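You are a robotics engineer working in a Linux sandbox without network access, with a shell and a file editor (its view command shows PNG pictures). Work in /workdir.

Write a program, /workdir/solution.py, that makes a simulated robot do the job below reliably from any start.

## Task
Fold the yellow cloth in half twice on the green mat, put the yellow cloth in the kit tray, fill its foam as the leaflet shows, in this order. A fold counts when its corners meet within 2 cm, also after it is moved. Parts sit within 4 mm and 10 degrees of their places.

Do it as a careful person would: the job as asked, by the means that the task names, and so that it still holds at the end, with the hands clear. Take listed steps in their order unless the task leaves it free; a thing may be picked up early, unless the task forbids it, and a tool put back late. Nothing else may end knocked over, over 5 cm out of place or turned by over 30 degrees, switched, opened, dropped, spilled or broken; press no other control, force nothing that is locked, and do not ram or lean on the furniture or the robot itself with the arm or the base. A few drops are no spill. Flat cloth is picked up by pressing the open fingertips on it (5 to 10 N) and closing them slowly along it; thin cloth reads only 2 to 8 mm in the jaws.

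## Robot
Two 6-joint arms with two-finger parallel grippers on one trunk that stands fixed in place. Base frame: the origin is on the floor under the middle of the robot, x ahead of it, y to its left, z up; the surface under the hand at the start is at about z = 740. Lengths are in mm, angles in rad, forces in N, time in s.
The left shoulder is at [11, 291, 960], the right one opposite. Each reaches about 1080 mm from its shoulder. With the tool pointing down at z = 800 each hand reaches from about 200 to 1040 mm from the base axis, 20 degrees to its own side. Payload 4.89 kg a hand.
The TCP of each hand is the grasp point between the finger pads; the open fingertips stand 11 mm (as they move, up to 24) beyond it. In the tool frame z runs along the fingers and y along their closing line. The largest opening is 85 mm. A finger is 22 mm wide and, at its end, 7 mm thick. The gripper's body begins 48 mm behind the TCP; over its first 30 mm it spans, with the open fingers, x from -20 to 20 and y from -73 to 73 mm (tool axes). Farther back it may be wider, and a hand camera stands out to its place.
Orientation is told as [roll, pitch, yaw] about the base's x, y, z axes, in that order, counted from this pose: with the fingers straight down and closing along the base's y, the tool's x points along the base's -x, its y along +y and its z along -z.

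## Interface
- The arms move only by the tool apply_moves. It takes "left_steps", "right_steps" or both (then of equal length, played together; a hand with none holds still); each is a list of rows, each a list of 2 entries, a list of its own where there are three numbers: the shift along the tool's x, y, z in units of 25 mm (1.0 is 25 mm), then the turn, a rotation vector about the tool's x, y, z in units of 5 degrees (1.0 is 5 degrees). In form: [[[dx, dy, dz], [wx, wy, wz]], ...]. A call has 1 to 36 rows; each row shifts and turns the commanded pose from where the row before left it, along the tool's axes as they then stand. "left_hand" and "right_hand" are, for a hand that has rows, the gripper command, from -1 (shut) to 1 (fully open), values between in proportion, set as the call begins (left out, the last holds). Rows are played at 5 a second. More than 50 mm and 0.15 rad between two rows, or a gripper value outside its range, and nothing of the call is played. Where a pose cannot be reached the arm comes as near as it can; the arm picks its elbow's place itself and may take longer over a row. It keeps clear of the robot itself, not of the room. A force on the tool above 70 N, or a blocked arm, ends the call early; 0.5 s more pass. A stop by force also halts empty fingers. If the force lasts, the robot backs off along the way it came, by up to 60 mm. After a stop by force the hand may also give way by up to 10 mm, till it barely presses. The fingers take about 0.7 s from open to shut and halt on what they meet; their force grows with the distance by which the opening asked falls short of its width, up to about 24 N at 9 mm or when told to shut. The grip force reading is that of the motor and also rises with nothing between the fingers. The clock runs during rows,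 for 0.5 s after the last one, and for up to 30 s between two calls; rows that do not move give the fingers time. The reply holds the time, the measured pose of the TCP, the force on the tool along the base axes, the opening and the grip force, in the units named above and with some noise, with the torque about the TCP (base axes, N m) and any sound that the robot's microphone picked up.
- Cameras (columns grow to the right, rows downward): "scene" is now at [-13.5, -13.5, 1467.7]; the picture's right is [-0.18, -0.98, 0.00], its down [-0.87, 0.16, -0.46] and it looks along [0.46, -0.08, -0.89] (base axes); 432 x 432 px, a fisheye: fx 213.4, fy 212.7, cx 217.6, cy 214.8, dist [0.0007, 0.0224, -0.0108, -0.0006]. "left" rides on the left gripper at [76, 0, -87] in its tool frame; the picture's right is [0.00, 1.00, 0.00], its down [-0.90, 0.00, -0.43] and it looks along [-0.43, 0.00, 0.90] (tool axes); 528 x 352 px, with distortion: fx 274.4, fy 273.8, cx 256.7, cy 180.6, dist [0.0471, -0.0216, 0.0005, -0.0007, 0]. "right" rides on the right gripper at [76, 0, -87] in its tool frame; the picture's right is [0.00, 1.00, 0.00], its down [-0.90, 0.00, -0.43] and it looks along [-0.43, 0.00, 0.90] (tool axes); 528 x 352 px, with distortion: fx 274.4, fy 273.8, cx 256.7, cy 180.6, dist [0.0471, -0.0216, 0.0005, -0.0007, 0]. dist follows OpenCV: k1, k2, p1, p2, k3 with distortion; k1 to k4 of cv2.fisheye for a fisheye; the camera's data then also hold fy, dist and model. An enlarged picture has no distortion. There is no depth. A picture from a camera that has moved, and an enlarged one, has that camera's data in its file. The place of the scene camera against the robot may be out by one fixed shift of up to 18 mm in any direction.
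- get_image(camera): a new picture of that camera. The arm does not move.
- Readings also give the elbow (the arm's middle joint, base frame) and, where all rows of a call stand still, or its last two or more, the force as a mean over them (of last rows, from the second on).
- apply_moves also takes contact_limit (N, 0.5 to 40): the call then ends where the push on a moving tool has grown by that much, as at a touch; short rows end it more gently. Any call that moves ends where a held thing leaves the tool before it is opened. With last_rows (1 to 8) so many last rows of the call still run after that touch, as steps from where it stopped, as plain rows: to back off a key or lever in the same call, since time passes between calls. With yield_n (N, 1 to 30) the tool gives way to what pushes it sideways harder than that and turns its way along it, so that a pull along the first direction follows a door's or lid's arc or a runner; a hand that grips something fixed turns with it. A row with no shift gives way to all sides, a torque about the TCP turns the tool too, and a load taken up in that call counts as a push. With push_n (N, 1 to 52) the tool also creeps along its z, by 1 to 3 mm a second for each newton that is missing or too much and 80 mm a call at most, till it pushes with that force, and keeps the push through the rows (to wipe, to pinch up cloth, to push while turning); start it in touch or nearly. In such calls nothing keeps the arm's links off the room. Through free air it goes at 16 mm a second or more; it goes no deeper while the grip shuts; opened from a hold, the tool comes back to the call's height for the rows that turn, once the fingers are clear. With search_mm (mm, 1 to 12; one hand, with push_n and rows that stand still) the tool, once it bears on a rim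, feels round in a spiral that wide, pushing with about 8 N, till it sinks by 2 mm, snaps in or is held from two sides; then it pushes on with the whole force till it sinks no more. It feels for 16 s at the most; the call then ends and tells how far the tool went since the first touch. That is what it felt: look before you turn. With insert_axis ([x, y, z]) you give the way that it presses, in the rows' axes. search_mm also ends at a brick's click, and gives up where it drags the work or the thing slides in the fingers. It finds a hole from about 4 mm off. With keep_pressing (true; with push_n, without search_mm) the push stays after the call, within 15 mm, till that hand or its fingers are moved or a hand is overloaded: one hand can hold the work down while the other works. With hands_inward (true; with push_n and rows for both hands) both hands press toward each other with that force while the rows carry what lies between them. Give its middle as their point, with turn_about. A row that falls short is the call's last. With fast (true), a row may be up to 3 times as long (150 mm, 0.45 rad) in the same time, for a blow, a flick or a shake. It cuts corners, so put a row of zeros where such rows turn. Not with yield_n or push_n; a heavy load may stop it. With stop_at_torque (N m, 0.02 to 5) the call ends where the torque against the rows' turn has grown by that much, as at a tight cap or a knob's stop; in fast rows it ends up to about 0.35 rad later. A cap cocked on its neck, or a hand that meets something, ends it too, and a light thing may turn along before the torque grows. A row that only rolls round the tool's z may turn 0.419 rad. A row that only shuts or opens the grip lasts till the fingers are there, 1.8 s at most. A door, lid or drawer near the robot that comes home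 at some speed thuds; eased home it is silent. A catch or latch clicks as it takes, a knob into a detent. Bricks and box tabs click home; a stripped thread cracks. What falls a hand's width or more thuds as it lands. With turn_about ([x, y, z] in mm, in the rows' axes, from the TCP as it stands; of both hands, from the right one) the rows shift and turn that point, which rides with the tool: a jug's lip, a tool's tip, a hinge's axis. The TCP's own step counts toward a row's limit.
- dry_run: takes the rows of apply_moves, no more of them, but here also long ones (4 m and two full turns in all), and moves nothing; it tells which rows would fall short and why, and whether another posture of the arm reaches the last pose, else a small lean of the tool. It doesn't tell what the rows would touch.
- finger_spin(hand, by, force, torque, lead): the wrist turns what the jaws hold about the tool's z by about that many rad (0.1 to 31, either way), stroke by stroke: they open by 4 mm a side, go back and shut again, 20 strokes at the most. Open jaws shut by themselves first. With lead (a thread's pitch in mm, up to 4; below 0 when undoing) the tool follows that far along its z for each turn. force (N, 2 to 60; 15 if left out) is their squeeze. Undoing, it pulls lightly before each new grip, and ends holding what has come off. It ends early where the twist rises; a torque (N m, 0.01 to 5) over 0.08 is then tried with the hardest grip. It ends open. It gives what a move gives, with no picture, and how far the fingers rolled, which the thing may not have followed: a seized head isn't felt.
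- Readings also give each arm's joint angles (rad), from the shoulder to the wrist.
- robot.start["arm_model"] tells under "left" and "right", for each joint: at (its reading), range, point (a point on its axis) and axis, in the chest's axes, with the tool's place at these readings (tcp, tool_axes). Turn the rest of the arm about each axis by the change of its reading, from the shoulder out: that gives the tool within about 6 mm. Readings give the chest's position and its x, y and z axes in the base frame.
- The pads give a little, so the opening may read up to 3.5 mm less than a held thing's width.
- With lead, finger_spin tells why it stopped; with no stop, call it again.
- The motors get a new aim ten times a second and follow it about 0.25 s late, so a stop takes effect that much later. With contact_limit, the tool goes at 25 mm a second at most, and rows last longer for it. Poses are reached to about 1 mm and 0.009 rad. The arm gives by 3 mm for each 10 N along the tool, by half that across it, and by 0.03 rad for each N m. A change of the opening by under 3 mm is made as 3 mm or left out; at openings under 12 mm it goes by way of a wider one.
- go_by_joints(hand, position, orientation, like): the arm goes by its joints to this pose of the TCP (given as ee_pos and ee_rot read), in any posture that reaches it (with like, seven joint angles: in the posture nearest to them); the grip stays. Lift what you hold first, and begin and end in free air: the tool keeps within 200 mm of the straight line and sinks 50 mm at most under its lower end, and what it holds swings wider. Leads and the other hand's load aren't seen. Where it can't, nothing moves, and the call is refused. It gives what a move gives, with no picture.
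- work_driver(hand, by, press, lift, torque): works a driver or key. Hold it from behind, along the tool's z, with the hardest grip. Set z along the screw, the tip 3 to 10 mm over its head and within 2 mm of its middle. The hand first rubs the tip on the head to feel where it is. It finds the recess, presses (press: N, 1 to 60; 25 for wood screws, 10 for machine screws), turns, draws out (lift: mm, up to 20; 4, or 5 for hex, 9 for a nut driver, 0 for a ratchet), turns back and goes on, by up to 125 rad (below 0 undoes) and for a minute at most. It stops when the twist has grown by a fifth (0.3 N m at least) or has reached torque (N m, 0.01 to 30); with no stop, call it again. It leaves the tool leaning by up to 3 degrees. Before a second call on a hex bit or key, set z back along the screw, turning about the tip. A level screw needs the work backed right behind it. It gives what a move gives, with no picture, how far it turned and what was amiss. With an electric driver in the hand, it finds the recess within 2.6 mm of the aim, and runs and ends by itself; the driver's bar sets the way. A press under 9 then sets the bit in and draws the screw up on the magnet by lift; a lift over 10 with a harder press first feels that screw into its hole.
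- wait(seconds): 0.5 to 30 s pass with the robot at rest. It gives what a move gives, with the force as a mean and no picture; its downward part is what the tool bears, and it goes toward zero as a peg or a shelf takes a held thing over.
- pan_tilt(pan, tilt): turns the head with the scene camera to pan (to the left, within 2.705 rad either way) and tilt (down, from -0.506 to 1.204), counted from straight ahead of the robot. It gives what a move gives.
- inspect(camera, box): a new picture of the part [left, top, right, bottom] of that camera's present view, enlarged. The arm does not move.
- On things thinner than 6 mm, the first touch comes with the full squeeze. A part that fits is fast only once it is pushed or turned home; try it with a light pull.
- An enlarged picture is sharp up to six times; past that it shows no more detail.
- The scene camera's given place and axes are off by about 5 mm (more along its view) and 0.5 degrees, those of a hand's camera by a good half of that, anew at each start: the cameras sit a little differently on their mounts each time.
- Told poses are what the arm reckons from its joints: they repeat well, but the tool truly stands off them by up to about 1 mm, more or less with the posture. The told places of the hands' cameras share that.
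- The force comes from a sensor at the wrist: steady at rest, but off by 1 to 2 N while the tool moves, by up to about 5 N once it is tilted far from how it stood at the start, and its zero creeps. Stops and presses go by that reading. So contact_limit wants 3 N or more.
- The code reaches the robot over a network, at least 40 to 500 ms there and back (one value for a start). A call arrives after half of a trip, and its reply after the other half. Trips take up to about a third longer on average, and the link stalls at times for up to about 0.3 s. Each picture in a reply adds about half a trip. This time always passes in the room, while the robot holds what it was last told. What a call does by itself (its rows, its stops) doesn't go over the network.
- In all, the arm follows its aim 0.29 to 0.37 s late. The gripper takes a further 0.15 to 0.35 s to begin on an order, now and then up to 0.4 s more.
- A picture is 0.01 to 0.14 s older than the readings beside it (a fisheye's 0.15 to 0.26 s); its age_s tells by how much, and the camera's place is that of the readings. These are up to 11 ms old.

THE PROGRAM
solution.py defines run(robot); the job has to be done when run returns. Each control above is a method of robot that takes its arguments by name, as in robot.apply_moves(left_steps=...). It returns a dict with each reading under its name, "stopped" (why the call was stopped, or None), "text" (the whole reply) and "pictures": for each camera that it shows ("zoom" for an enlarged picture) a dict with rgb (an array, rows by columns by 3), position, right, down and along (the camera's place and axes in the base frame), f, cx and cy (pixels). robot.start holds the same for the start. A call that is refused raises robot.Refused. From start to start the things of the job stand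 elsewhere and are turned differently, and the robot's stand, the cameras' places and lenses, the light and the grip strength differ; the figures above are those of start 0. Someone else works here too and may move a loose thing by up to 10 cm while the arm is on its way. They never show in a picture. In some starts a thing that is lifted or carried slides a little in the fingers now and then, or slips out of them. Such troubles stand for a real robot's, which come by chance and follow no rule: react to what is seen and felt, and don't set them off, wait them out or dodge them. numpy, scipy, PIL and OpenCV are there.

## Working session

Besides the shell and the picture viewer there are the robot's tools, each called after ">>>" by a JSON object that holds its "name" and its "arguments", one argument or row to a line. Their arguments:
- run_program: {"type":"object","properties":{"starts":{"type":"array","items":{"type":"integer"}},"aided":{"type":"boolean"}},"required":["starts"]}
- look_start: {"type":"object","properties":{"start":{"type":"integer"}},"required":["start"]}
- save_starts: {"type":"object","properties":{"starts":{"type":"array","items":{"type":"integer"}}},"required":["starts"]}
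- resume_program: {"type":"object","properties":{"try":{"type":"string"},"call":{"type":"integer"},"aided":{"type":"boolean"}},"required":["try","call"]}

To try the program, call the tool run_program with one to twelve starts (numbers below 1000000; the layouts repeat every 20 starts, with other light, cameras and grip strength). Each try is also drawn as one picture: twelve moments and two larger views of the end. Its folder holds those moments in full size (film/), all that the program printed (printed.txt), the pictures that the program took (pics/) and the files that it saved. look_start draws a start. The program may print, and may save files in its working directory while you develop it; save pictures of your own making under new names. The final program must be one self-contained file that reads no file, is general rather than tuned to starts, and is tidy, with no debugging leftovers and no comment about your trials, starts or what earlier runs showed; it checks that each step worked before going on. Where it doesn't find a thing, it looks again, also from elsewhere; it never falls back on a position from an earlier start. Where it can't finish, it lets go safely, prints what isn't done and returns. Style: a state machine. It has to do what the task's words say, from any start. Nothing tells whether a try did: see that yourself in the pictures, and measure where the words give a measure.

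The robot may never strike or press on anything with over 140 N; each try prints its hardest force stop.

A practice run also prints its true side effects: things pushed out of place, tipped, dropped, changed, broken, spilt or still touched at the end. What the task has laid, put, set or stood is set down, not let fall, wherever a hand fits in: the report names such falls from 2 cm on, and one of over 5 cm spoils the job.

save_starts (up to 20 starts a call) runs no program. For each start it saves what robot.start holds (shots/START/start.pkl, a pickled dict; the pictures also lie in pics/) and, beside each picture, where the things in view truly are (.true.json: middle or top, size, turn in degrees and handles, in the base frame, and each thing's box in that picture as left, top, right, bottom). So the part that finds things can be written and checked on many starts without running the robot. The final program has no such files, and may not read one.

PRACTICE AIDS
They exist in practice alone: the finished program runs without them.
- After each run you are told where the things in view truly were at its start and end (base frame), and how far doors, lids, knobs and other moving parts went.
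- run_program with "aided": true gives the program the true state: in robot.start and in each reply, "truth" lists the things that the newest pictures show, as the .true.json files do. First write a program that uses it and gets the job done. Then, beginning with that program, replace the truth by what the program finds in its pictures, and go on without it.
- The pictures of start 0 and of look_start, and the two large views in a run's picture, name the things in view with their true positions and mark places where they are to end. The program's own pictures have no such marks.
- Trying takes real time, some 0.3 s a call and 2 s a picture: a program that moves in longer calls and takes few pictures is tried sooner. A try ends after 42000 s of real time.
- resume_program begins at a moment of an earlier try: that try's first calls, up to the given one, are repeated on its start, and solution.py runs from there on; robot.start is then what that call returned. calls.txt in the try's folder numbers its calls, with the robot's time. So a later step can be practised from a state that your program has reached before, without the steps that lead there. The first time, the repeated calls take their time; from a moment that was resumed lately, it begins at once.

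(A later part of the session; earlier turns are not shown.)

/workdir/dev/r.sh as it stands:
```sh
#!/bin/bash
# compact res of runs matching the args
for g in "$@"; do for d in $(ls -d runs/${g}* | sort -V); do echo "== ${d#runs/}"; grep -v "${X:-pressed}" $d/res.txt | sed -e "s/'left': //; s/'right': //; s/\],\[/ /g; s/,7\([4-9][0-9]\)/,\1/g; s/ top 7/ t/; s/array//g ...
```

```bash
cd /workdir && cat src/40_cloth.py
```

```text
# ------------------------------------------------------------------- cloth

class Pair:
    """Both hands side by side on the cloth; its frame lies midway between them."""

    def __init__(self, left, right, splay=0.0, yaws=(-90.0, 90.0)):
        self.frame = Frame((left + right) / 2, bearing(left - right) - 90)
        self.half = norm(left - right) / 2
        self.splay = dict(zip(HANDS, np.broadcast_to(splay, 2)))
        self.yaws = dict(zip(HANDS, yaws))

    def space(self, half):
        """Set the hands so far from the middle, the wrists splayed where they would be too near each other."""
        self.half, self.splay = half, dict.fromkeys(HANDS, np.interp(half, (40, 90), (14, 0)))

    def poses(self, frame, height, lean=0.0):
        """The hands about a frame, at a height over the mat, the wrists leaned back."""
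        poses = {}
        for hand in HANDS:
            axes = leaned(tool(frame.yaw + self.yaws[hand]), SIDE[hand] * frame.left, self.splay[hand])
            poses[hand] = at(frame.point(0, SIDE[hand] * self.half), MAT + height), leaned(axes, -frame.ahead, lean)
        return poses

    def along(self, frame, stations):
        """The path through stations (ahead of a frame, height, lean)."""
        return [self.poses(frame.moved(ahead), height, lean) for ahead, height, lean in stations]

    def toward(self, goal, share):
        """A frame part of the way from the pair's own to another one."""
        start = self.frame
        return Frame(start.origin + share * (goal.origin - start.origin), start.yaw + share * wrap(goal.yaw - start.yaw))

    def carried(self, goal, heights, leans):
        """The path to another frame, with the heights and leans spread evenly along it."""
        return [self.poses(self.toward(goal, share), *(np.interp(share, np.linspace(0, 1, len(values)), values)
                                                       for values in (heights, leans))) for share in np.linspace(0, 1, 9)]


def to_upper_finger(axes):
    return axes[:, 1] * np.sign(axes[2, 1])


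def edge_point(outline, frame, left=0.0):
    """Where the outline ends straight ahead of a frame, so far to the left."""
    local = frame.local(outline)
    near = local[np.abs(local[:, 1] - left) < 6]
    if not len(near):
        raise StepFailed("the cloth has an odd shape")
    return frame.point(near[:, 0].max(), left)


def along_edges(outline, corner, distance):
    """The points of the outline so far from a corner, to either side."""
    start = np.roll(outline, -np.argmin(np.linalg.norm(outline - corner, axis=1)), 0)
    return np.array([side[np.argmax(np.linalg.norm(side - corner, axis=1) > distance)] for side in (start, start[::-1])])


def bluntness(outline, outward):
    """How far the outline's corner falls short of where its two edges would meet."""
    near, far = (along_edges(outline, extreme(outline, heading(outward)), distance) for distance in (45, 110))
    share = np.linalg.lstsq((far - near).T, near[1] - near[0], rcond=None)[0][0]
    return np.linalg.norm(outline - near[0] - share * (far[0] - near[0]), axis=1).min()


def top_layer_gap(plan, yaw):
    """From the outermost corner in a close view to the top layer: the largest yellow patch that no edge crosses."""
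    cloth = yellow(plan.rgb) & plan.seen
    outlines = plan.outlines(cloth, 400)
    if outlines:
        grey = np.log(plan.rgb[..., :2].sum(2) + 20)
        any_edge = np.hypot(*slopes(cv2.GaussianBlur(grey, (0, 0), 2)))
        side_edge = np.abs(slopes(cv2.GaussianBlur(grey, (0, 0), 1.5, sigmaY=6))[0])
        smooth = cloth & (any_edge < 3.5 * np.median(any_edge[cloth])) & (side_edge < 5 * np.median(side_edge[cloth]))
        tops = plan.outlines(cv2.morphologyEx(np.uint8(smooth), cv2.MORPH_OPEN, disc(31)), 200)
        if tops:
            corner = Frame(extreme(outlines[0], heading(yaw + 60)), yaw)
            SAVE(plan, "gap", [corner.origin, *tops[0][::40]])
            return np.linalg.norm(corner.local(tops[0]) * (1.2, 1), axis=1).min() - 1.5
    return np.inf


class Cloth:
    """Opening, folding and stowing the cloth."""

    MET, NEAT = 18.0, 14.5      # gaps between the corners that will do, and that need no more work
    FLAP = 48.0         # a pleat this far from the hem falls open again by its weight
    INSET = 13.0        # of a pinch from the side
    SKEW = -1.0         # of the first fold, to give the outer layer room round the second
    FREE_END = 55.0     # of the first fold beyond the right hand, for the left to take
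    CORNER, NEAR_HINGE = 135.0, 26.0    # where the hands hold the first fold, from the second
    PAGE_TURN = ((6, -89, 46, 35, 3, 18), (24, -71, 70, 28, 9, 32), (55, -38, 80, 25, 15, 55), (71, -2, 75, 23, 15, 78),
                 (68, 33, 65, 25, 8, 106), (50, 57, 50, 32, 2, 140), (25, 72, 34, 42, 0, 170), (6, 82, 22, 45, 0, 180))
    SWING = (1, 0, -2, 2, 0, -2, 2, 0, -2, 1, 0, 0, 0, 0, 0)
    LAYING = ((230, 137, 30), (180, 128, 30), (140, 118, 30), (100, 106, 30), (75, 92, 30),
              (45, 60, 30), (27, 28, 33), (16, 14, 35), (0, 12, 35))

    def __init__(self, arms, eyes, mat):
        self.arms, self.eyes, self.mat = arms, eyes, mat
        self.home = Frame((min(mat.origin[0] - 65, 675), max(mat.origin[1] - 75, 20)), mat.yaw)
        self.hang = {1: self.home.moved(-105), -1: self.home.moved(810 - self.home.origin[0])}   # by the way it is laid
        self.fold = Frame((mat.origin[0] - 145, min(mat.origin[1] - 30, 110)), mat.yaw)
        self.on_mat = mat, 215
        self.place = mat.origin
        self.outline = None
        self.trail = mat.ahead      # the side that trailed when it was last laid, and so lies open

    @property
    def hand(self):
        """The hand on the cloth's side."""
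        return "left" if self.place[1] > -110 else "right"

    def look(self, distance=420.0, thickness=2.0):
        for _ in range(4):
            picture = self.eyes.look(self.hand, at(self.place, MAT), distance)
            plan = Plan(picture, self.place, 260, MAT + thickness)
            outlines = plan.outlines(yellow(plan.rgb), 5000)
            if not outlines:
                self.place = self.eyes.survey(yellow, 5000)
                continue
            aim, self.place, self.outline = self.place, centroid(outlines[0]), outlines[0]
            if norm(self.place - aim) < 45:
                DEV("look", round(area(self.outline)), box(self.outline)[1].round(), box(self.outline)[0].yaw, TRUE())
                SAVE(plan, "look")
                return
        raise StepFailed("the cloth is not in full view")

    def check_hold(self, hands=HANDS):
        if not all(self.arms.EMPTY < self.arms.width(hand) < 14 for hand in hands):
            raise StepFailed("the cloth is not in the fingers")

    def press(self, poses, opening, force):
        """Set the open fingertips on the cloth; tells the force readings that go with that press."""
        self.arms.travel({hand: (tip + 30 * UP, axes) for hand, (tip, axes) in poses.items()}, opening, MAT + 110)
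        self.arms.rest(poses, 2)
        wanted = {hand: self.arms.force(hand)[2] + force for hand in poses}
        self.arms.follow([{hand: (tip - drawn_back(opening) * UP, axes) for hand, (tip, axes) in poses.items()}], speed=100)
        if not any(self.arms.bear(wanted, opening, opening) < max(1, 0.3 * count) for count in range(14)):
            raise StepFailed("the fingertips do not rest on the cloth")
        DEV("  pressed", {h: round(self.arms.tip(h)[2] - MAT + drawn_back(opening), 1) for h in poses})
        return wanted

    def tighten(self, hands):
        """Jaws that have halted on loose cloth squeeze fully only on a new order."""
        slack = [hand for hand in hands if self.arms.squeeze(hand) < 15]
        if slack:
            self.arms.rest(slack, 1, 3.1)
            self.arms.rest(slack, 1, 0)

    def shut(self, hands):
        self.arms.rest(hands, 1, 0)
        self.tighten(hands)

    def pinch(self, poses, openings, force=3.5):
        """Pinch up the top layer, closing the pressed fingertips step by step; a hand that misses tries the next opening."""
        for opening in openings:
            wanted = self.press(poses, opening, force)
            steps = [*np.linspace(opening, 14, round((opening - 14) / 9) + 1), 0]
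            for before, after in zip(steps, steps[1:]):
                self.arms.bear(wanted, before, after)
            self.arms.nudge(dict.fromkeys(poses, 1.5 * UP))
            self.tighten(poses)
            DEV("  take", {h: (self.arms.width(h), self.arms.squeeze(h)) for h in poses}, TRUE())
            poses = {hand: pose for hand, pose in poses.items() if self.arms.width(hand) < self.arms.EMPTY}
            if not poses:
                return
        raise StepFailed("the fingers did not catch the cloth")

    def let_go(self, hands=HANDS):
        """Open the jaws at once, so that the pleat in them springs out, and leave upward."""
        self.arms.rest(hands, 5, 70)
        self.arms.follow([{hand: self.arms.body.raised(hand, *self.arms.poses()[hand], MAT + 70) for hand in hands}], speed=120)

    def set_down(self):
        """Lay whatever the fingers still hold aloft on the mat, trailing, and let it go."""
        hands = [hand for hand in HANDS if self.arms.EMPTY < self.arms.width(hand) < 14 and self.arms.tip(hand)[2] > MAT + 30]
        if hands:
            for hand in set(HANDS) - set(hands):
                self.arms.shift([hand], vec(0, 40 * SIDE[hand], 20))
                self.arms.travel({hand: self.arms.PARK[hand]})
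            middle = np.mean([self.arms.tip(hand) for hand in hands], 0)
            onward = 1 if middle[0] < self.home.origin[0] else -1
            points = at(self.home.origin, max(middle[2], MAT + 60)), at(self.home.point(130 * onward, 0), MAT + 15)
            self.arms.follow([{hand: (self.arms.tip(hand) + point - middle, self.arms.axes(hand)) for hand in hands}
                              for point in points], speed=120)
            self.place, self.trail = self.home.origin, -onward * self.home.ahead
        self.let_go()

    def corners(self, outward, fan=45.0):
        return [extreme(self.outline, heading(outward + turn)) for turn in (fan, -fan)]

    def draw_near(self):
        """Drag the cloth by its near end toward the robot, till both hands reach its far end."""
        way = unit(vec(200, 0) - self.place)
        near = self.outline[self.outline @ way > (self.outline @ way).max() - 70].mean(0) - 8 * way
        ends = list(zip(HANDS, self.corners(0)))
        pull = next((pull for pull in range(0, 250, 10)
                     if all(self.arms.body.reaches(hand, at(end + pull * way, MAT + 130), tool()) for hand, end in ends)), 250) + 40
        self.pinch({"left": (at(near, MAT + 8), tool())}, (60, 70, 80))
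        self.arms.follow([{"left": (at(near + run * way, MAT + 17), tool())} for run in (0, pull)], speed=140)
        self.let_go(["left"])
        self.place, self.trail = self.place + pull * way, -way

    def drag(self, spots, way, distance, opening=30):
        """Draw the cloth along under pressed fingertips; what is tucked under on the trailing side rolls out."""
        self.press({hand: (at(spot, MAT + 3), tool(wrap(bearing(way), 180))) for hand, spot in spots.items()}, opening, 6)
        self.arms.shift(spots, at(distance * way, 0), speed=70, push_n=7)
        DEV("  dragged", [self.arms.force(h) for h in spots], TRUE())
        self.arms.nudge(dict.fromkeys(spots, 30 * UP), opening + 4)
        self.place = self.place + distance * way

    def smooth(self):
        """Drag the laid cloth by its near edge, and then by its left edge unless it is flat already."""
        self.look()
        out, size = box(self.outline, 180)
        if self.trail @ out.ahead < 0 or size[1] < 0.85 * CLOTH or area(self.outline) < 0.6 * CLOTH ** 2:
            return
        right, left = self.corners(out.yaw)
        corner = Frame(left, out.yaw)
        self.drag({hand: edge_point(self.outline, corner, run) - 28 * out.ahead
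                   for hand, run in zip(HANDS, (42, max(corner.local(right)[1] - 45, 205)))}, out.ahead, 135)
        self.look()
        if not self.lies_open(8):
            out = box(self.outline, 90)[0]
            self.drag({"left": edge_point(self.outline, out, -10) - 24 * out.ahead}, out.ahead, 120, 78)

    def lies_open(self, blunt=15):
        frame, size = box(self.outline)
        diagonals = sum(np.ptp(self.outline @ heading(frame.yaw + turn)) for turn in (45, -45))
        if area(self.outline) < 0.93 * CLOTH ** 2 or any(abs(size - CLOTH) > 14) or diagonals < 2.66 * CLOTH:
            return False
        DEV("  diagonals", diagonals, [round(bluntness(self.outline, frame.yaw + turn)) for turn in (45, 135, 225, 315)])
        return all(bluntness(self.outline, frame.yaw + turn) < blunt for turn in (45, 135, 225, 315))

    def lift_plans(self, corners):
        """Ways to take two corners and hang the cloth over the mat: (grips, pair, direction to lay it, path)."""
        for ends, yaws in product(sorted((corners, corners[::-1]), key=lambda ends: -ends[0][1]),
                                  ((-90, 90), (90, 90), (-90, -90))):
            inward = unit(self.place - (ends[0] + ends[1]) / 2)
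            sides = [unit(extreme(along_edges(self.outline, corner, 60), inward) - corner) for corner in ends]
            spots = [corner + self.FLAP * side + self.INSET * left_of(side) * np.sign(left_of(side) @ (self.place - corner))
                     for corner, side in zip(ends, sides)]
            pair = Pair(*spots, yaws=yaws)
            pair.space(pair.half)
            onward = -np.sign(pair.frame.ahead @ inward)
            grips = {hand: (at(spot, MAT + 4), leaned(tool(bearing(-onward * side) + pair.yaws[hand]),
                                                      SIDE[hand] * pair.frame.left, pair.splay[hand]))
                     for hand, spot, side in zip(HANDS, spots, sides)}
            start = {hand: (tip + 60 * UP, axes) for hand, (tip, axes) in grips.items()}
            pair.frame = pair.frame.moved(-40 * onward)
            path = pair.carried(self.hang[onward], (120, 215, 275, 290), (0, 0 if onward > 0 else 22))
            if self.arms.body.gap(start) > 2 * self.arms.LEAST_GAP and self.arms.can_follow(path, start, 10):
                yield grips, pair, onward, path

    def shake_out(self):
        """Lift the cloth by the ends of the edge that trailed, let it hang taut and lay it down trailing."""
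        for _ in range(3):
            plan = next(self.lift_plans(self.corners(box(self.outline, bearing(self.trail))[0].yaw, 50)), None)
            if plan:
                break
            self.draw_near()
            self.look()
        else:
            raise StepFailed("the hands do not both reach the cloth")
        grips, pair, onward, path = plan
        self.pinch(grips, (50, 56, 62))
        self.arms.follow(path)
        hang, lean = self.hang[onward], 0 if onward > 0 else 22
        pair.space(145)
        self.arms.follow([pair.poses(hang, 290, lean)], speed=20, contact_limit=3)
        pair.space(norm(self.arms.tip("left") - self.arms.tip("right")) / 2 - 1)
        DEV("  gap", round(2 * pair.half + 2), onward, [self.arms.width(h) for h in HANDS], TRUE())
        self.arms.follow([pair.poses(hang.moved(onward * run), height, lean if height > 180 else 10) for run, height in
                          ((-15, 255), (30, 212), (160, 75), (240, 28), (320, 10))], speed=150)
        self.arms.rest(HANDS, 4, 26)
        self.arms.follow([pair.poses(hang.moved(onward * run), height, 10) for run, height in ((365, 16), (365, 60))], speed=90)
        self.place, self.trail = hang.point(onward * 215, 0), -onward * hang.ahead

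    def hang_and_lay(self, pair, goal):
        """Let the held cloth hang and swing, so that its layers line up, and lay it down trailing."""
        self.arms.nudge(dict.fromkeys(HANDS, at(20 * pair.frame.ahead, 0)), shares=self.SWING)
        self.arms.follow(pair.carried(goal.moved(235), (175, 147), (10, 30)), speed=150)
        self.arms.rest(HANDS, 2)
        DEV("  hangs", [self.arms.width(h) for h in HANDS], TRUE())
        self.check_hold()
        self.arms.follow(pair.along(goal, self.LAYING), speed=90)
        DEV("  laid", TRUE())
        self.place, self.trail = goal.point(60, 0), goal.ahead

    def fold_once(self):
        """Lift the middle line till both halves hang together and lay them down; both hands keep their hold."""
        frame = box(self.outline)[0]
        middle = Pair(*((edge_point(self.outline, frame, left) + edge_point(self.outline, frame.moved(0, 0, 180), -left)) / 2
                        for left in (90, -90))).frame.moved(0, 0, self.SKEW)
        sides, insets = (middle.moved(0, 0, 90), middle.moved(0, 0, -90)), (self.INSET, self.FREE_END)
        pair = Pair(*(edge_point(self.outline, side) - inset * side.ahead for side, inset in zip(sides, insets)), yaws=(-90, -90))
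        self.pinch(pair.poses(pair.frame, 2), (39, 42, 45), 5)
        self.arms.follow([pair.poses(pair.frame, 20), pair.poses(pair.frame, 175, 10)], speed=110)
        self.hang_and_lay(pair, self.fold.moved(0, (insets[1] - insets[0]) / 2))

    def on_fold(self, hand, ahead, left, height, lean=45.0, aside=0.0, turn=0.0):
        """A hand's pose about the middle of the first fold, with its wrist leaned back and aside to the left."""
        axes = leaned(tool(self.fold.yaw - 90 + turn), self.fold.left, aside)
        return {hand: (at(self.fold.point(ahead, left), MAT + height), leaned(axes, -self.fold.ahead, lean))}

    def gape(self, hands, opening, next_opening):
        """Open or close leaned jaws so that the lower finger stays in its place."""
        openings = np.linspace(opening, next_opening, int(abs(next_opening - opening) / 18) + 2)
        for before, after in zip(openings, openings[1:]):
            self.arms.nudge({hand: (after - before) / 2 * to_upper_finger(self.arms.axes(hand))
                             + (drawn_back(after) - drawn_back(before)) * self.arms.axes(hand)[:, 2] for hand in hands}, after)

    def fold_twice(self):
        """The right hand turns its half over like a page and hands its end to the left, which presses both ends together."""
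        self.gape(["left"], 3, 14)
        self.arms.follow([self.on_fold("left", 3, self.CORNER, 12, aside=34)], speed=60)
        self.gape(["left"], 14, 66)
        self.arms.follow([self.on_fold("right", *station) for station in self.PAGE_TURN], speed=110)
        self.arms.follow([self.on_fold("right", 5, 104, 18, turn=180)], speed=60)
        self.check_hold(["right"])
        SHOT("over")
        self.gape(["left"], 66, 14)
        self.shut(["left"])
        DEV("  met", [self.arms.width(h) for h in HANDS], TRUE())
        self.check_hold()

    def square_up(self):
        """The right hand runs along its edge to the second fold, and both lay the cloth down anew."""
        self.arms.rest(["right"], 1, 14)
        self.arms.follow([self.on_fold("right", 3, left, 14, turn=180) for left in (85, self.NEAR_HINGE)], speed=50)
        self.shut(["right"])
        self.regrip(self.on_fold("left", 3, self.CORNER, 11, aside=12))
        DEV("  zipped", [self.arms.width(h) for h in HANDS], TRUE())
        SHOT("zipped")
        pair = Pair(self.fold.point(0, self.CORNER), self.fold.point(0, self.NEAR_HINGE), (12, 0))
        goal, pair.frame = pair.frame, pair.frame.moved(110)
        self.arms.follow(pair.along(goal, ((10, 40, 40), (50, 110, 30), (110, 175, 10))), speed=110)
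        self.hang_and_lay(pair, goal)

    def regrip(self, poses):
        self.arms.rest(poses, 1, 12)
        self.arms.follow([poses], speed=50)
        self.shut(poses)
        self.check_hold(poses)

    def leave(self):
        """Let the folded cloth go, with its held corner bent up a little, so that a finger gets under it again."""
        self.arms.rest(["right"], 1, 14)
        self.arms.follow([self.on_fold("right", *station, 35, turn=180) for station in ((-2, 38, 14), (-25, 38, 45), (-40, -40, 70))], speed=60)
        self.regrip(self.on_fold("left", -5, self.CORNER, 11, 35))
        self.arms.follow([self.on_fold("left", 2, self.CORNER, 8, 0), self.on_fold("left", 6, self.CORNER, 7, -20)], speed=60)
        self.arms.rest(["left"], 1, 16)
        self.arms.shift(["left"], 30 * UP, speed=60)

    def check_folded(self, within):
        """See that the cloth makes a square of half its side, inside a (frame, half size)."""
        self.look(300, 4)
        size = box(self.outline)[1]
        if any(abs(size - CLOTH / 2 - 5) > 16) or area(self.outline) < 0.88 * size.prod():
            raise StepFailed("the cloth does not lie folded")
        if np.abs(within[0].local(self.outline)).max() > within[1]:
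            raise StepFailed("the cloth is not in its place")

    def open_corner(self):
        """The frame at the folded cloth's corner where its own four corners meet."""
        yaw = box(self.outline, bearing(self.trail))[0].yaw
        return Frame(self.corners(yaw, 55)[0], yaw)

    def corner_gap(self):
        corner = self.open_corner()
        middle = at(corner.point(-22, -24), MAT + 3)
        self.eyes.aim(self.hand, middle, 230, corner.yaw - 80, 30)
        gap = top_layer_gap(Plan(self.eyes.close_up(self.hand, middle), middle, 42, middle[2], 0.2), corner.yaw)
        DEV("  gap seen", gap, TRUE())
        return gap

    def draw_top(self, length):
        """With one fingertip beside the open corner as a stop, draw the top layer toward it with the other."""
        side, opening = self.open_corner().moved(-14, 0, 90), 48 + length
        axes = leaned(tool(side.yaw - 112), heading(side.yaw - 22), 4)
        stop = at(edge_point(self.outline, side) + 5 * side.ahead, MAT + 1.8)
        tip = stop + opening / 2 * to_upper_finger(axes) + drawn_back(opening) * axes[:, 2]
        self.arms.travel({self.hand: (tip + 35 * UP, axes)}, opening, MAT + 60)
        self.arms.follow([{self.hand: (tip, axes)}], speed=25, contact_limit=4)
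        self.gape([self.hand], opening, opening - length)
        DEV("  drawn", length, self.arms.force(self.hand), TRUE())
        self.arms.nudge({self.hand: 35 * UP})

    def even_out(self, within):
        """Bring the corners of the folded cloth together, and see that they meet."""
        self.check_folded(within)
        gap = self.corner_gap()
        for limit in (self.NEAT, self.MET, self.MET):
            if gap > limit:
                self.draw_top(min(gap, 28))
                self.check_folded(within)
                gap = self.corner_gap()
        if gap > self.MET:
            raise StepFailed("the cloth's corners do not meet")

    def scoop(self):
        """Turn the first fold up with a fingertip of each hand, go down behind it and shut the jaws."""
        def lower_finger_at(ahead, height, lean=8.0):
            return {hand: (tip + opening / 2 * to_upper_finger(axes) + drawn_back(opening) * axes[:, 2] + error[hand] * UP, axes)
                    for hand, (tip, axes) in pair.poses(pair.frame.moved(ahead), height, lean).items()}

        frame = box(self.outline, bearing(-self.trail))[0]
        right, left = (frame.local(corner)[1] for corner in self.corners(frame.yaw, 60))
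        pair = Pair(edge_point(self.outline, frame, left + 17), edge_point(self.outline, frame, right - 26), (0, 10))
        opening, error = 66, dict.fromkeys(HANDS, 0)
        self.press(lower_finger_at(-7, 2 + drawn_back(opening)), opening, 2.5)
        error = {hand: max(self.arms.tip(hand)[2] - tip[2], -1) for hand, (tip, _) in lower_finger_at(-7, 1).items()}
        for stations in ([(-7, 2.5)], [(4, 2)], [(7, 9), (12.5, 14)], [(12.5, 2.5)], [(12, 4.5, 28)]):
            self.arms.follow([lower_finger_at(*station) for station in stations], speed=25)
        self.gape(HANDS, opening, 14)
        self.shut(HANDS)
        SHOT("shut")
        DEV("  shut", [self.arms.width(h) for h in HANDS], TRUE())
        return pair

    def holds_all_layers(self, pair):
        """Whether both hands hold the cloth and none of it has stayed on the mat under the left one."""
        behind = [[at(pair.frame.point(ahead, pair.half - right), MAT) for ahead in range(4, 24)] for right in range(-10, 40)]
        rgb, seen = sample(self.eyes.picture("left"), behind)
        DEV("  behind", yellow(rgb).mean(), seen.mean(), [self.arms.width(h) for h in HANDS])
        return (yellow(rgb) & seen).mean() < 0.1 and min(map(self.arms.width, HANDS)) > self.arms.EMPTY

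    def lift_folded(self):
        """Take the folded cloth by its first fold. A top half that comes alone is put back so that the other one shows."""
        self.check_folded(self.on_mat)
        for _ in range(4):
            pair = self.scoop()
            with suppress(HoldLost):
                self.arms.follow([pair.poses(pair.frame.moved(32), 45, 30)], speed=80)
            if self.holds_all_layers(pair):
                return pair
            self.arms.follow([pair.poses(pair.frame.moved(17), 9, 28)], speed=60)
            self.arms.rest(HANDS, 1, 18)
            self.arms.follow(pair.along(pair.frame, ((-5, 14, 28), (-15, 50, 28))), speed=60)
            self.even_out(self.on_mat)
        raise StepFailed("the fingers do not get under the folded cloth")

    def stow(self, bay):
        """Draw the folded cloth over the foam into the tray."""
        pair = self.lift_folded()
        pair.frame = pair.frame.moved(80)
        self.arms.follow(pair.carried(bay.moved(170), (175, 200, 200, 185), (20, 45)), speed=120)
        self.arms.rest(HANDS, 2)
        DEV("  hangs", [self.arms.width(h) for h in HANDS], TRUE())
        self.check_hold()
        self.arms.follow(pair.along(bay, ((170, 170, 45), (130, 160, 42), (95, 143, 38), (60, 112, 35), (-5, 52, 25),
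                                          (-40, 25, 12), (-53, 11, 4), (-65, 10, 0))), speed=70)
        self.arms.rest(HANDS, 1, 18)
        self.arms.shift(HANDS, 50 * UP, speed=60)
        self.place, self.trail = bay.origin, bay.ahead

    def fetch(self):
        """Bring the cloth back to the mat if it is at the tray, taking it lightly by its middle."""
        self.look()
        if self.mat.local(self.place)[1] > -230:
            return
        for height in (6, 3.5, 2):
            tip = at(self.place, MAT + height - drawn_back(60))
            self.arms.travel({self.hand: (tip + 50 * UP, tool())}, 60)
            self.arms.follow([{self.hand: (tip, tool())}], speed=25, contact_limit=4)
            for before, after in ((60, 45), (45, 30), (30, 14), (14, 0)):
                self.arms.nudge({self.hand: (drawn_back(before) - drawn_back(after)) * UP}, after)
            self.tighten([self.hand])
            if self.arms.width(self.hand) > self.arms.EMPTY:
                self.arms.follow([{self.hand: self.arms.body.raised(self.hand, at(spot, 0), tool(), MAT + 270)}
                                  for spot in (self.place, self.hang[1].origin)], speed=150)
                self.set_down()
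                return self.look()
            self.look()
        raise StepFailed("the fingers did not catch the cloth")
```

```bash
cd /workdir && for s in 44 51 54; do X='pressed\|tray\|find\|move\|took\|down\|check\|survey\|look\|behind' dev/r.sh 158_start$s | awk '/==/{print} /STATE fold_once/{f=1} f'; done
```

```text
== 158_start44
113 STATE fold_once 451,339,42 468,56,41 747,47,51 748,339,45 t51 sp 416
126 take 0.0, 35.8, 2.1, 43.8 456,338,42 471,55,43 732,45,56 747,335,45 t66 sp 403
137 take 2.4, 43.7 469,344,45 471,55,43 734,47,54 738,339,45 t66 sp 398
141 hangs 2.4, 2.1 766,259,56 758,-21,61 775,-34,63 770,258,65 top 904 sp 293
142 laid 664,260,45 657,-31,55 661,-34,61 661,259,47 t68 sp 294
142 STATE fold_twice 664,260,45 657,-31,55 661,-34,61 661,259,47 t68 sp 294
153 met 3.6, 2.1 664,260,45 654,241,50 663,240,47 662,258,47 t68 sp 22
159 zipped 3.6, 2.1 664,260,45 653,241,50 662,240,47 662,258,47 t72 sp 23
163 hangs 3.6, 2.1 764,260,54 777,247,75 774,259,61 766,258,54 top 906 sp 28
164 laid 659,262,45 647,242,51 658,260,47 662,259,46 t76 sp 24
179 gap seen 16.7 660,262,45 654,235,50 660,259,47 662,259,46 t67 sp 28
182 drawn 16.7 -0.9 -0.8 -0.2 660,262,45 656,240,50 660,260,47 662,259,46 t67 sp 23
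190 gap seen 13.6 660,262,45 656,239,50 660,260,47 662,259,46 t66 sp 24
190 STATE stow 660,262,45 656,239,50 660,260,47 662,259,46 t66 sp 24
211 shut 3.6, 2.7 660,261,45 656,239,50 660,260,47 662,258,46 t76 sp 23
215 hangs 3.3, 2.7 766,-131,93 776,-140,817 774,-122,805 766,-124,802 top 942 sp 28
228 gap seen 16.6 647,-136,45 637,-152,50 646,-130,47 645,-131,45 t61 sp 24
231 drawn 16.6 0.1 -0.9 -0.8 647,-136,45 637,-152,50 646,-130,47 645,-131,45 t61 sp 24
239 gap seen 16.5 647,-136,45 637,-152,50 646,-130,47 645,-131,45 t61 sp 24
239 STATE fill 647,-136,45 637,-152,50 646,-130,47 645,-131,45 t61 sp 24
377 gap seen 16.7 647,-136,45 637,-152,50 646,-130,47 645,-131,45 t61 sp 24
380 drawn 16.7 0.7 -1. -0.9 647,-136,45 637,-152,50 646,-130,47 645,-130,45 t61 sp 24
388 gap seen 1.9 647,-136,45 637,-152,50 646,-130,47 645,-131,45 t61 sp 24
== 158_start51
113 STATE fold_once 501,339,44 519,55,41 800,52,48 799,343,45 t51 sp 414
126 take 2.5, 19.6, 2.0, 19.1 520,345,45 524,58,45 789,56,47 788,344,45 t61 sp 395
130 hangs 2.5, 2.0 820,258,56 809,-20,61 819,-25,60 823,258,63 top 903 sp 283
131 laid 714,259,45 707,-27,54 709,-29,59 713,258,47 t67 sp 288
131 STATE fold_twice 714,259,45 707,-27,54 709,-29,59 713,258,47 t67 sp 288
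142 met 4.0, 2.0 714,259,45 709,231,49 711,212,48 712,258,47 t71 sp 47
150 zipped 4.0, 2.5 713,260,45 708,231,49 710,212,48 711,258,47 t72 sp 48
154 hangs 4.0, 2.5 820,259,55 834,246,70 829,246,60 822,258,56 top 905 sp 24
155 laid 709,262,45 707,248,50 709,249,48 709,260,47 t74 sp 15
170 gap seen 17.2 708,262,45 709,247,50 710,249,47 707,261,47 t67 sp 16
173 drawn 17.2 -0.1 -0.5 -0.2 708,262,45 711,247,50 711,250,47 707,261,47 t67 sp 16
181 gap seen 17.5 708,262,45 711,246,50 711,250,47 707,261,47 t67 sp 17
181 STATE stow 708,262,45 711,246,50 711,250,47 707,261,47 t67 sp 17
202 shut 4.0, 2.8 708,262,45 710,248,50 710,251,47 707,261,47 t66 sp 15
206 hangs 3.5, 2.8 811,-130,93 823,-137,808 818,-130,802 812,-127,98 top 940 sp 20
219 gap seen 17.6 692,-121,45 696,-141,51 691,-123,48 693,-120,47 t64 sp 22
222 drawn 17.6 -0.1 -0.8 -0.2 692,-121,45 695,-141,51 692,-122,48 693,-120,47 t64 sp 21
230 gap seen 17.2 692,-121,45 695,-141,51 691,-122,48 693,-120,47 t64 sp 21
230 STATE fill 692,-121,45 695,-141,51 691,-122,48 693,-120,47 t64 sp 21
368 gap seen 17.3 692,-121,45 695,-141,51 691,-122,48 693,-120,47 t64 sp 21
371 drawn 17.3 -0.5 -0.2 -0.8 692,-121,45 695,-140,51 692,-122,48 693,-120,47 t63 sp 20
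379 gap seen 16.7 692,-121,45 695,-140,51 692,-122,48 693,-120,47 t63 sp 20
== 158_start54
158 STATE fold_once 457,154,43 476,-132,45 768,-122,47 750,170,45 t53 sp 416
168 take 2.4, 31.0, 2.0, 30.9 474,158,45 487,-131,45 750,-126,47 739,169,45 t60 sp 396
172 hangs 2.4, 2.0 768,201,58 772,-80,61 771,-88,64 770,200,64 top 903 sp 289
173 laid 662,200,45 661,-88,52 659,-94,56 662,199,47 t67 sp 294
173 STATE fold_twice 662,200,45 661,-88,52 659,-94,56 662,199,47 t67 sp 294
186 met 4.8, 2.0 661,200,45 661,182,48 661,171,49 661,199,47 t70 sp 29
194 zipped 3.6, 2.0 661,200,45 661,182,48 660,172,49 661,199,47 t71 sp 28
198 hangs 3.2, 2.0 766,201,55 775,198,69 772,200,61 767,200,54 top 905 sp 17
199 laid 656,202,45 658,195,50 655,202,47 661,201,46 t70 sp 9
214 gap seen 10.2 656,202,45 663,189,46 656,203,46 660,200,46 t68 sp 16
214 STATE stow 656,202,45 663,189,46 656,203,46 660,200,46 t68 sp 16
236 shut 3.6, 2.0 656,202,45 664,188,46 656,203,46 660,200,46 t66 sp 17
240 hangs 3.6, 2.0 759,-224,95 776,-228,807 769,-213,807 759,-216,804 top 940 sp 21
253 gap seen 15.7 646,-229,45 649,-238,48 645,-221,47 643,-222,45 t59 sp 17
256 drawn 15.7 -0.5 -0.8 -0.6 646,-227,45 650,-237,51 644,-220,46 644,-221,45 t59 sp 19
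264 gap seen 15.8 646,-227,45 650,-237,48 645,-219,47 644,-221,45 t59 sp 19
264 STATE fill 646,-227,45 650,-237,48 645,-219,47 644,-221,45 t59 sp 19
401 gap seen 15.7 646,-227,45 650,-237,48 645,-219,47 644,-221,45 t59 sp 19
404 drawn 15.7 0.2 -0.9 0. 646,-227,45 650,-237,48 645,-219,47 644,-221,45 t59 sp 19
412 gap seen 15.6 646,-227,45 650,-237,48 645,-219,47 644,-221,45 t59 sp 19
```

```bash
cd /workdir && ls && wc -l src/*
```

```text
MUJOCO_LOG.TXT
data
dev
keep
pics
runs
shots
sim
solution.py
src
start0
view
  127 src/10_geometry.py
  221 src/20_motion.py
  199 src/30_eyes.py
  476 src/40_cloth.py
  168 src/45_shapes.py
  323 src/50_kit.py
  109 src/60_job.py
 1623 total
```

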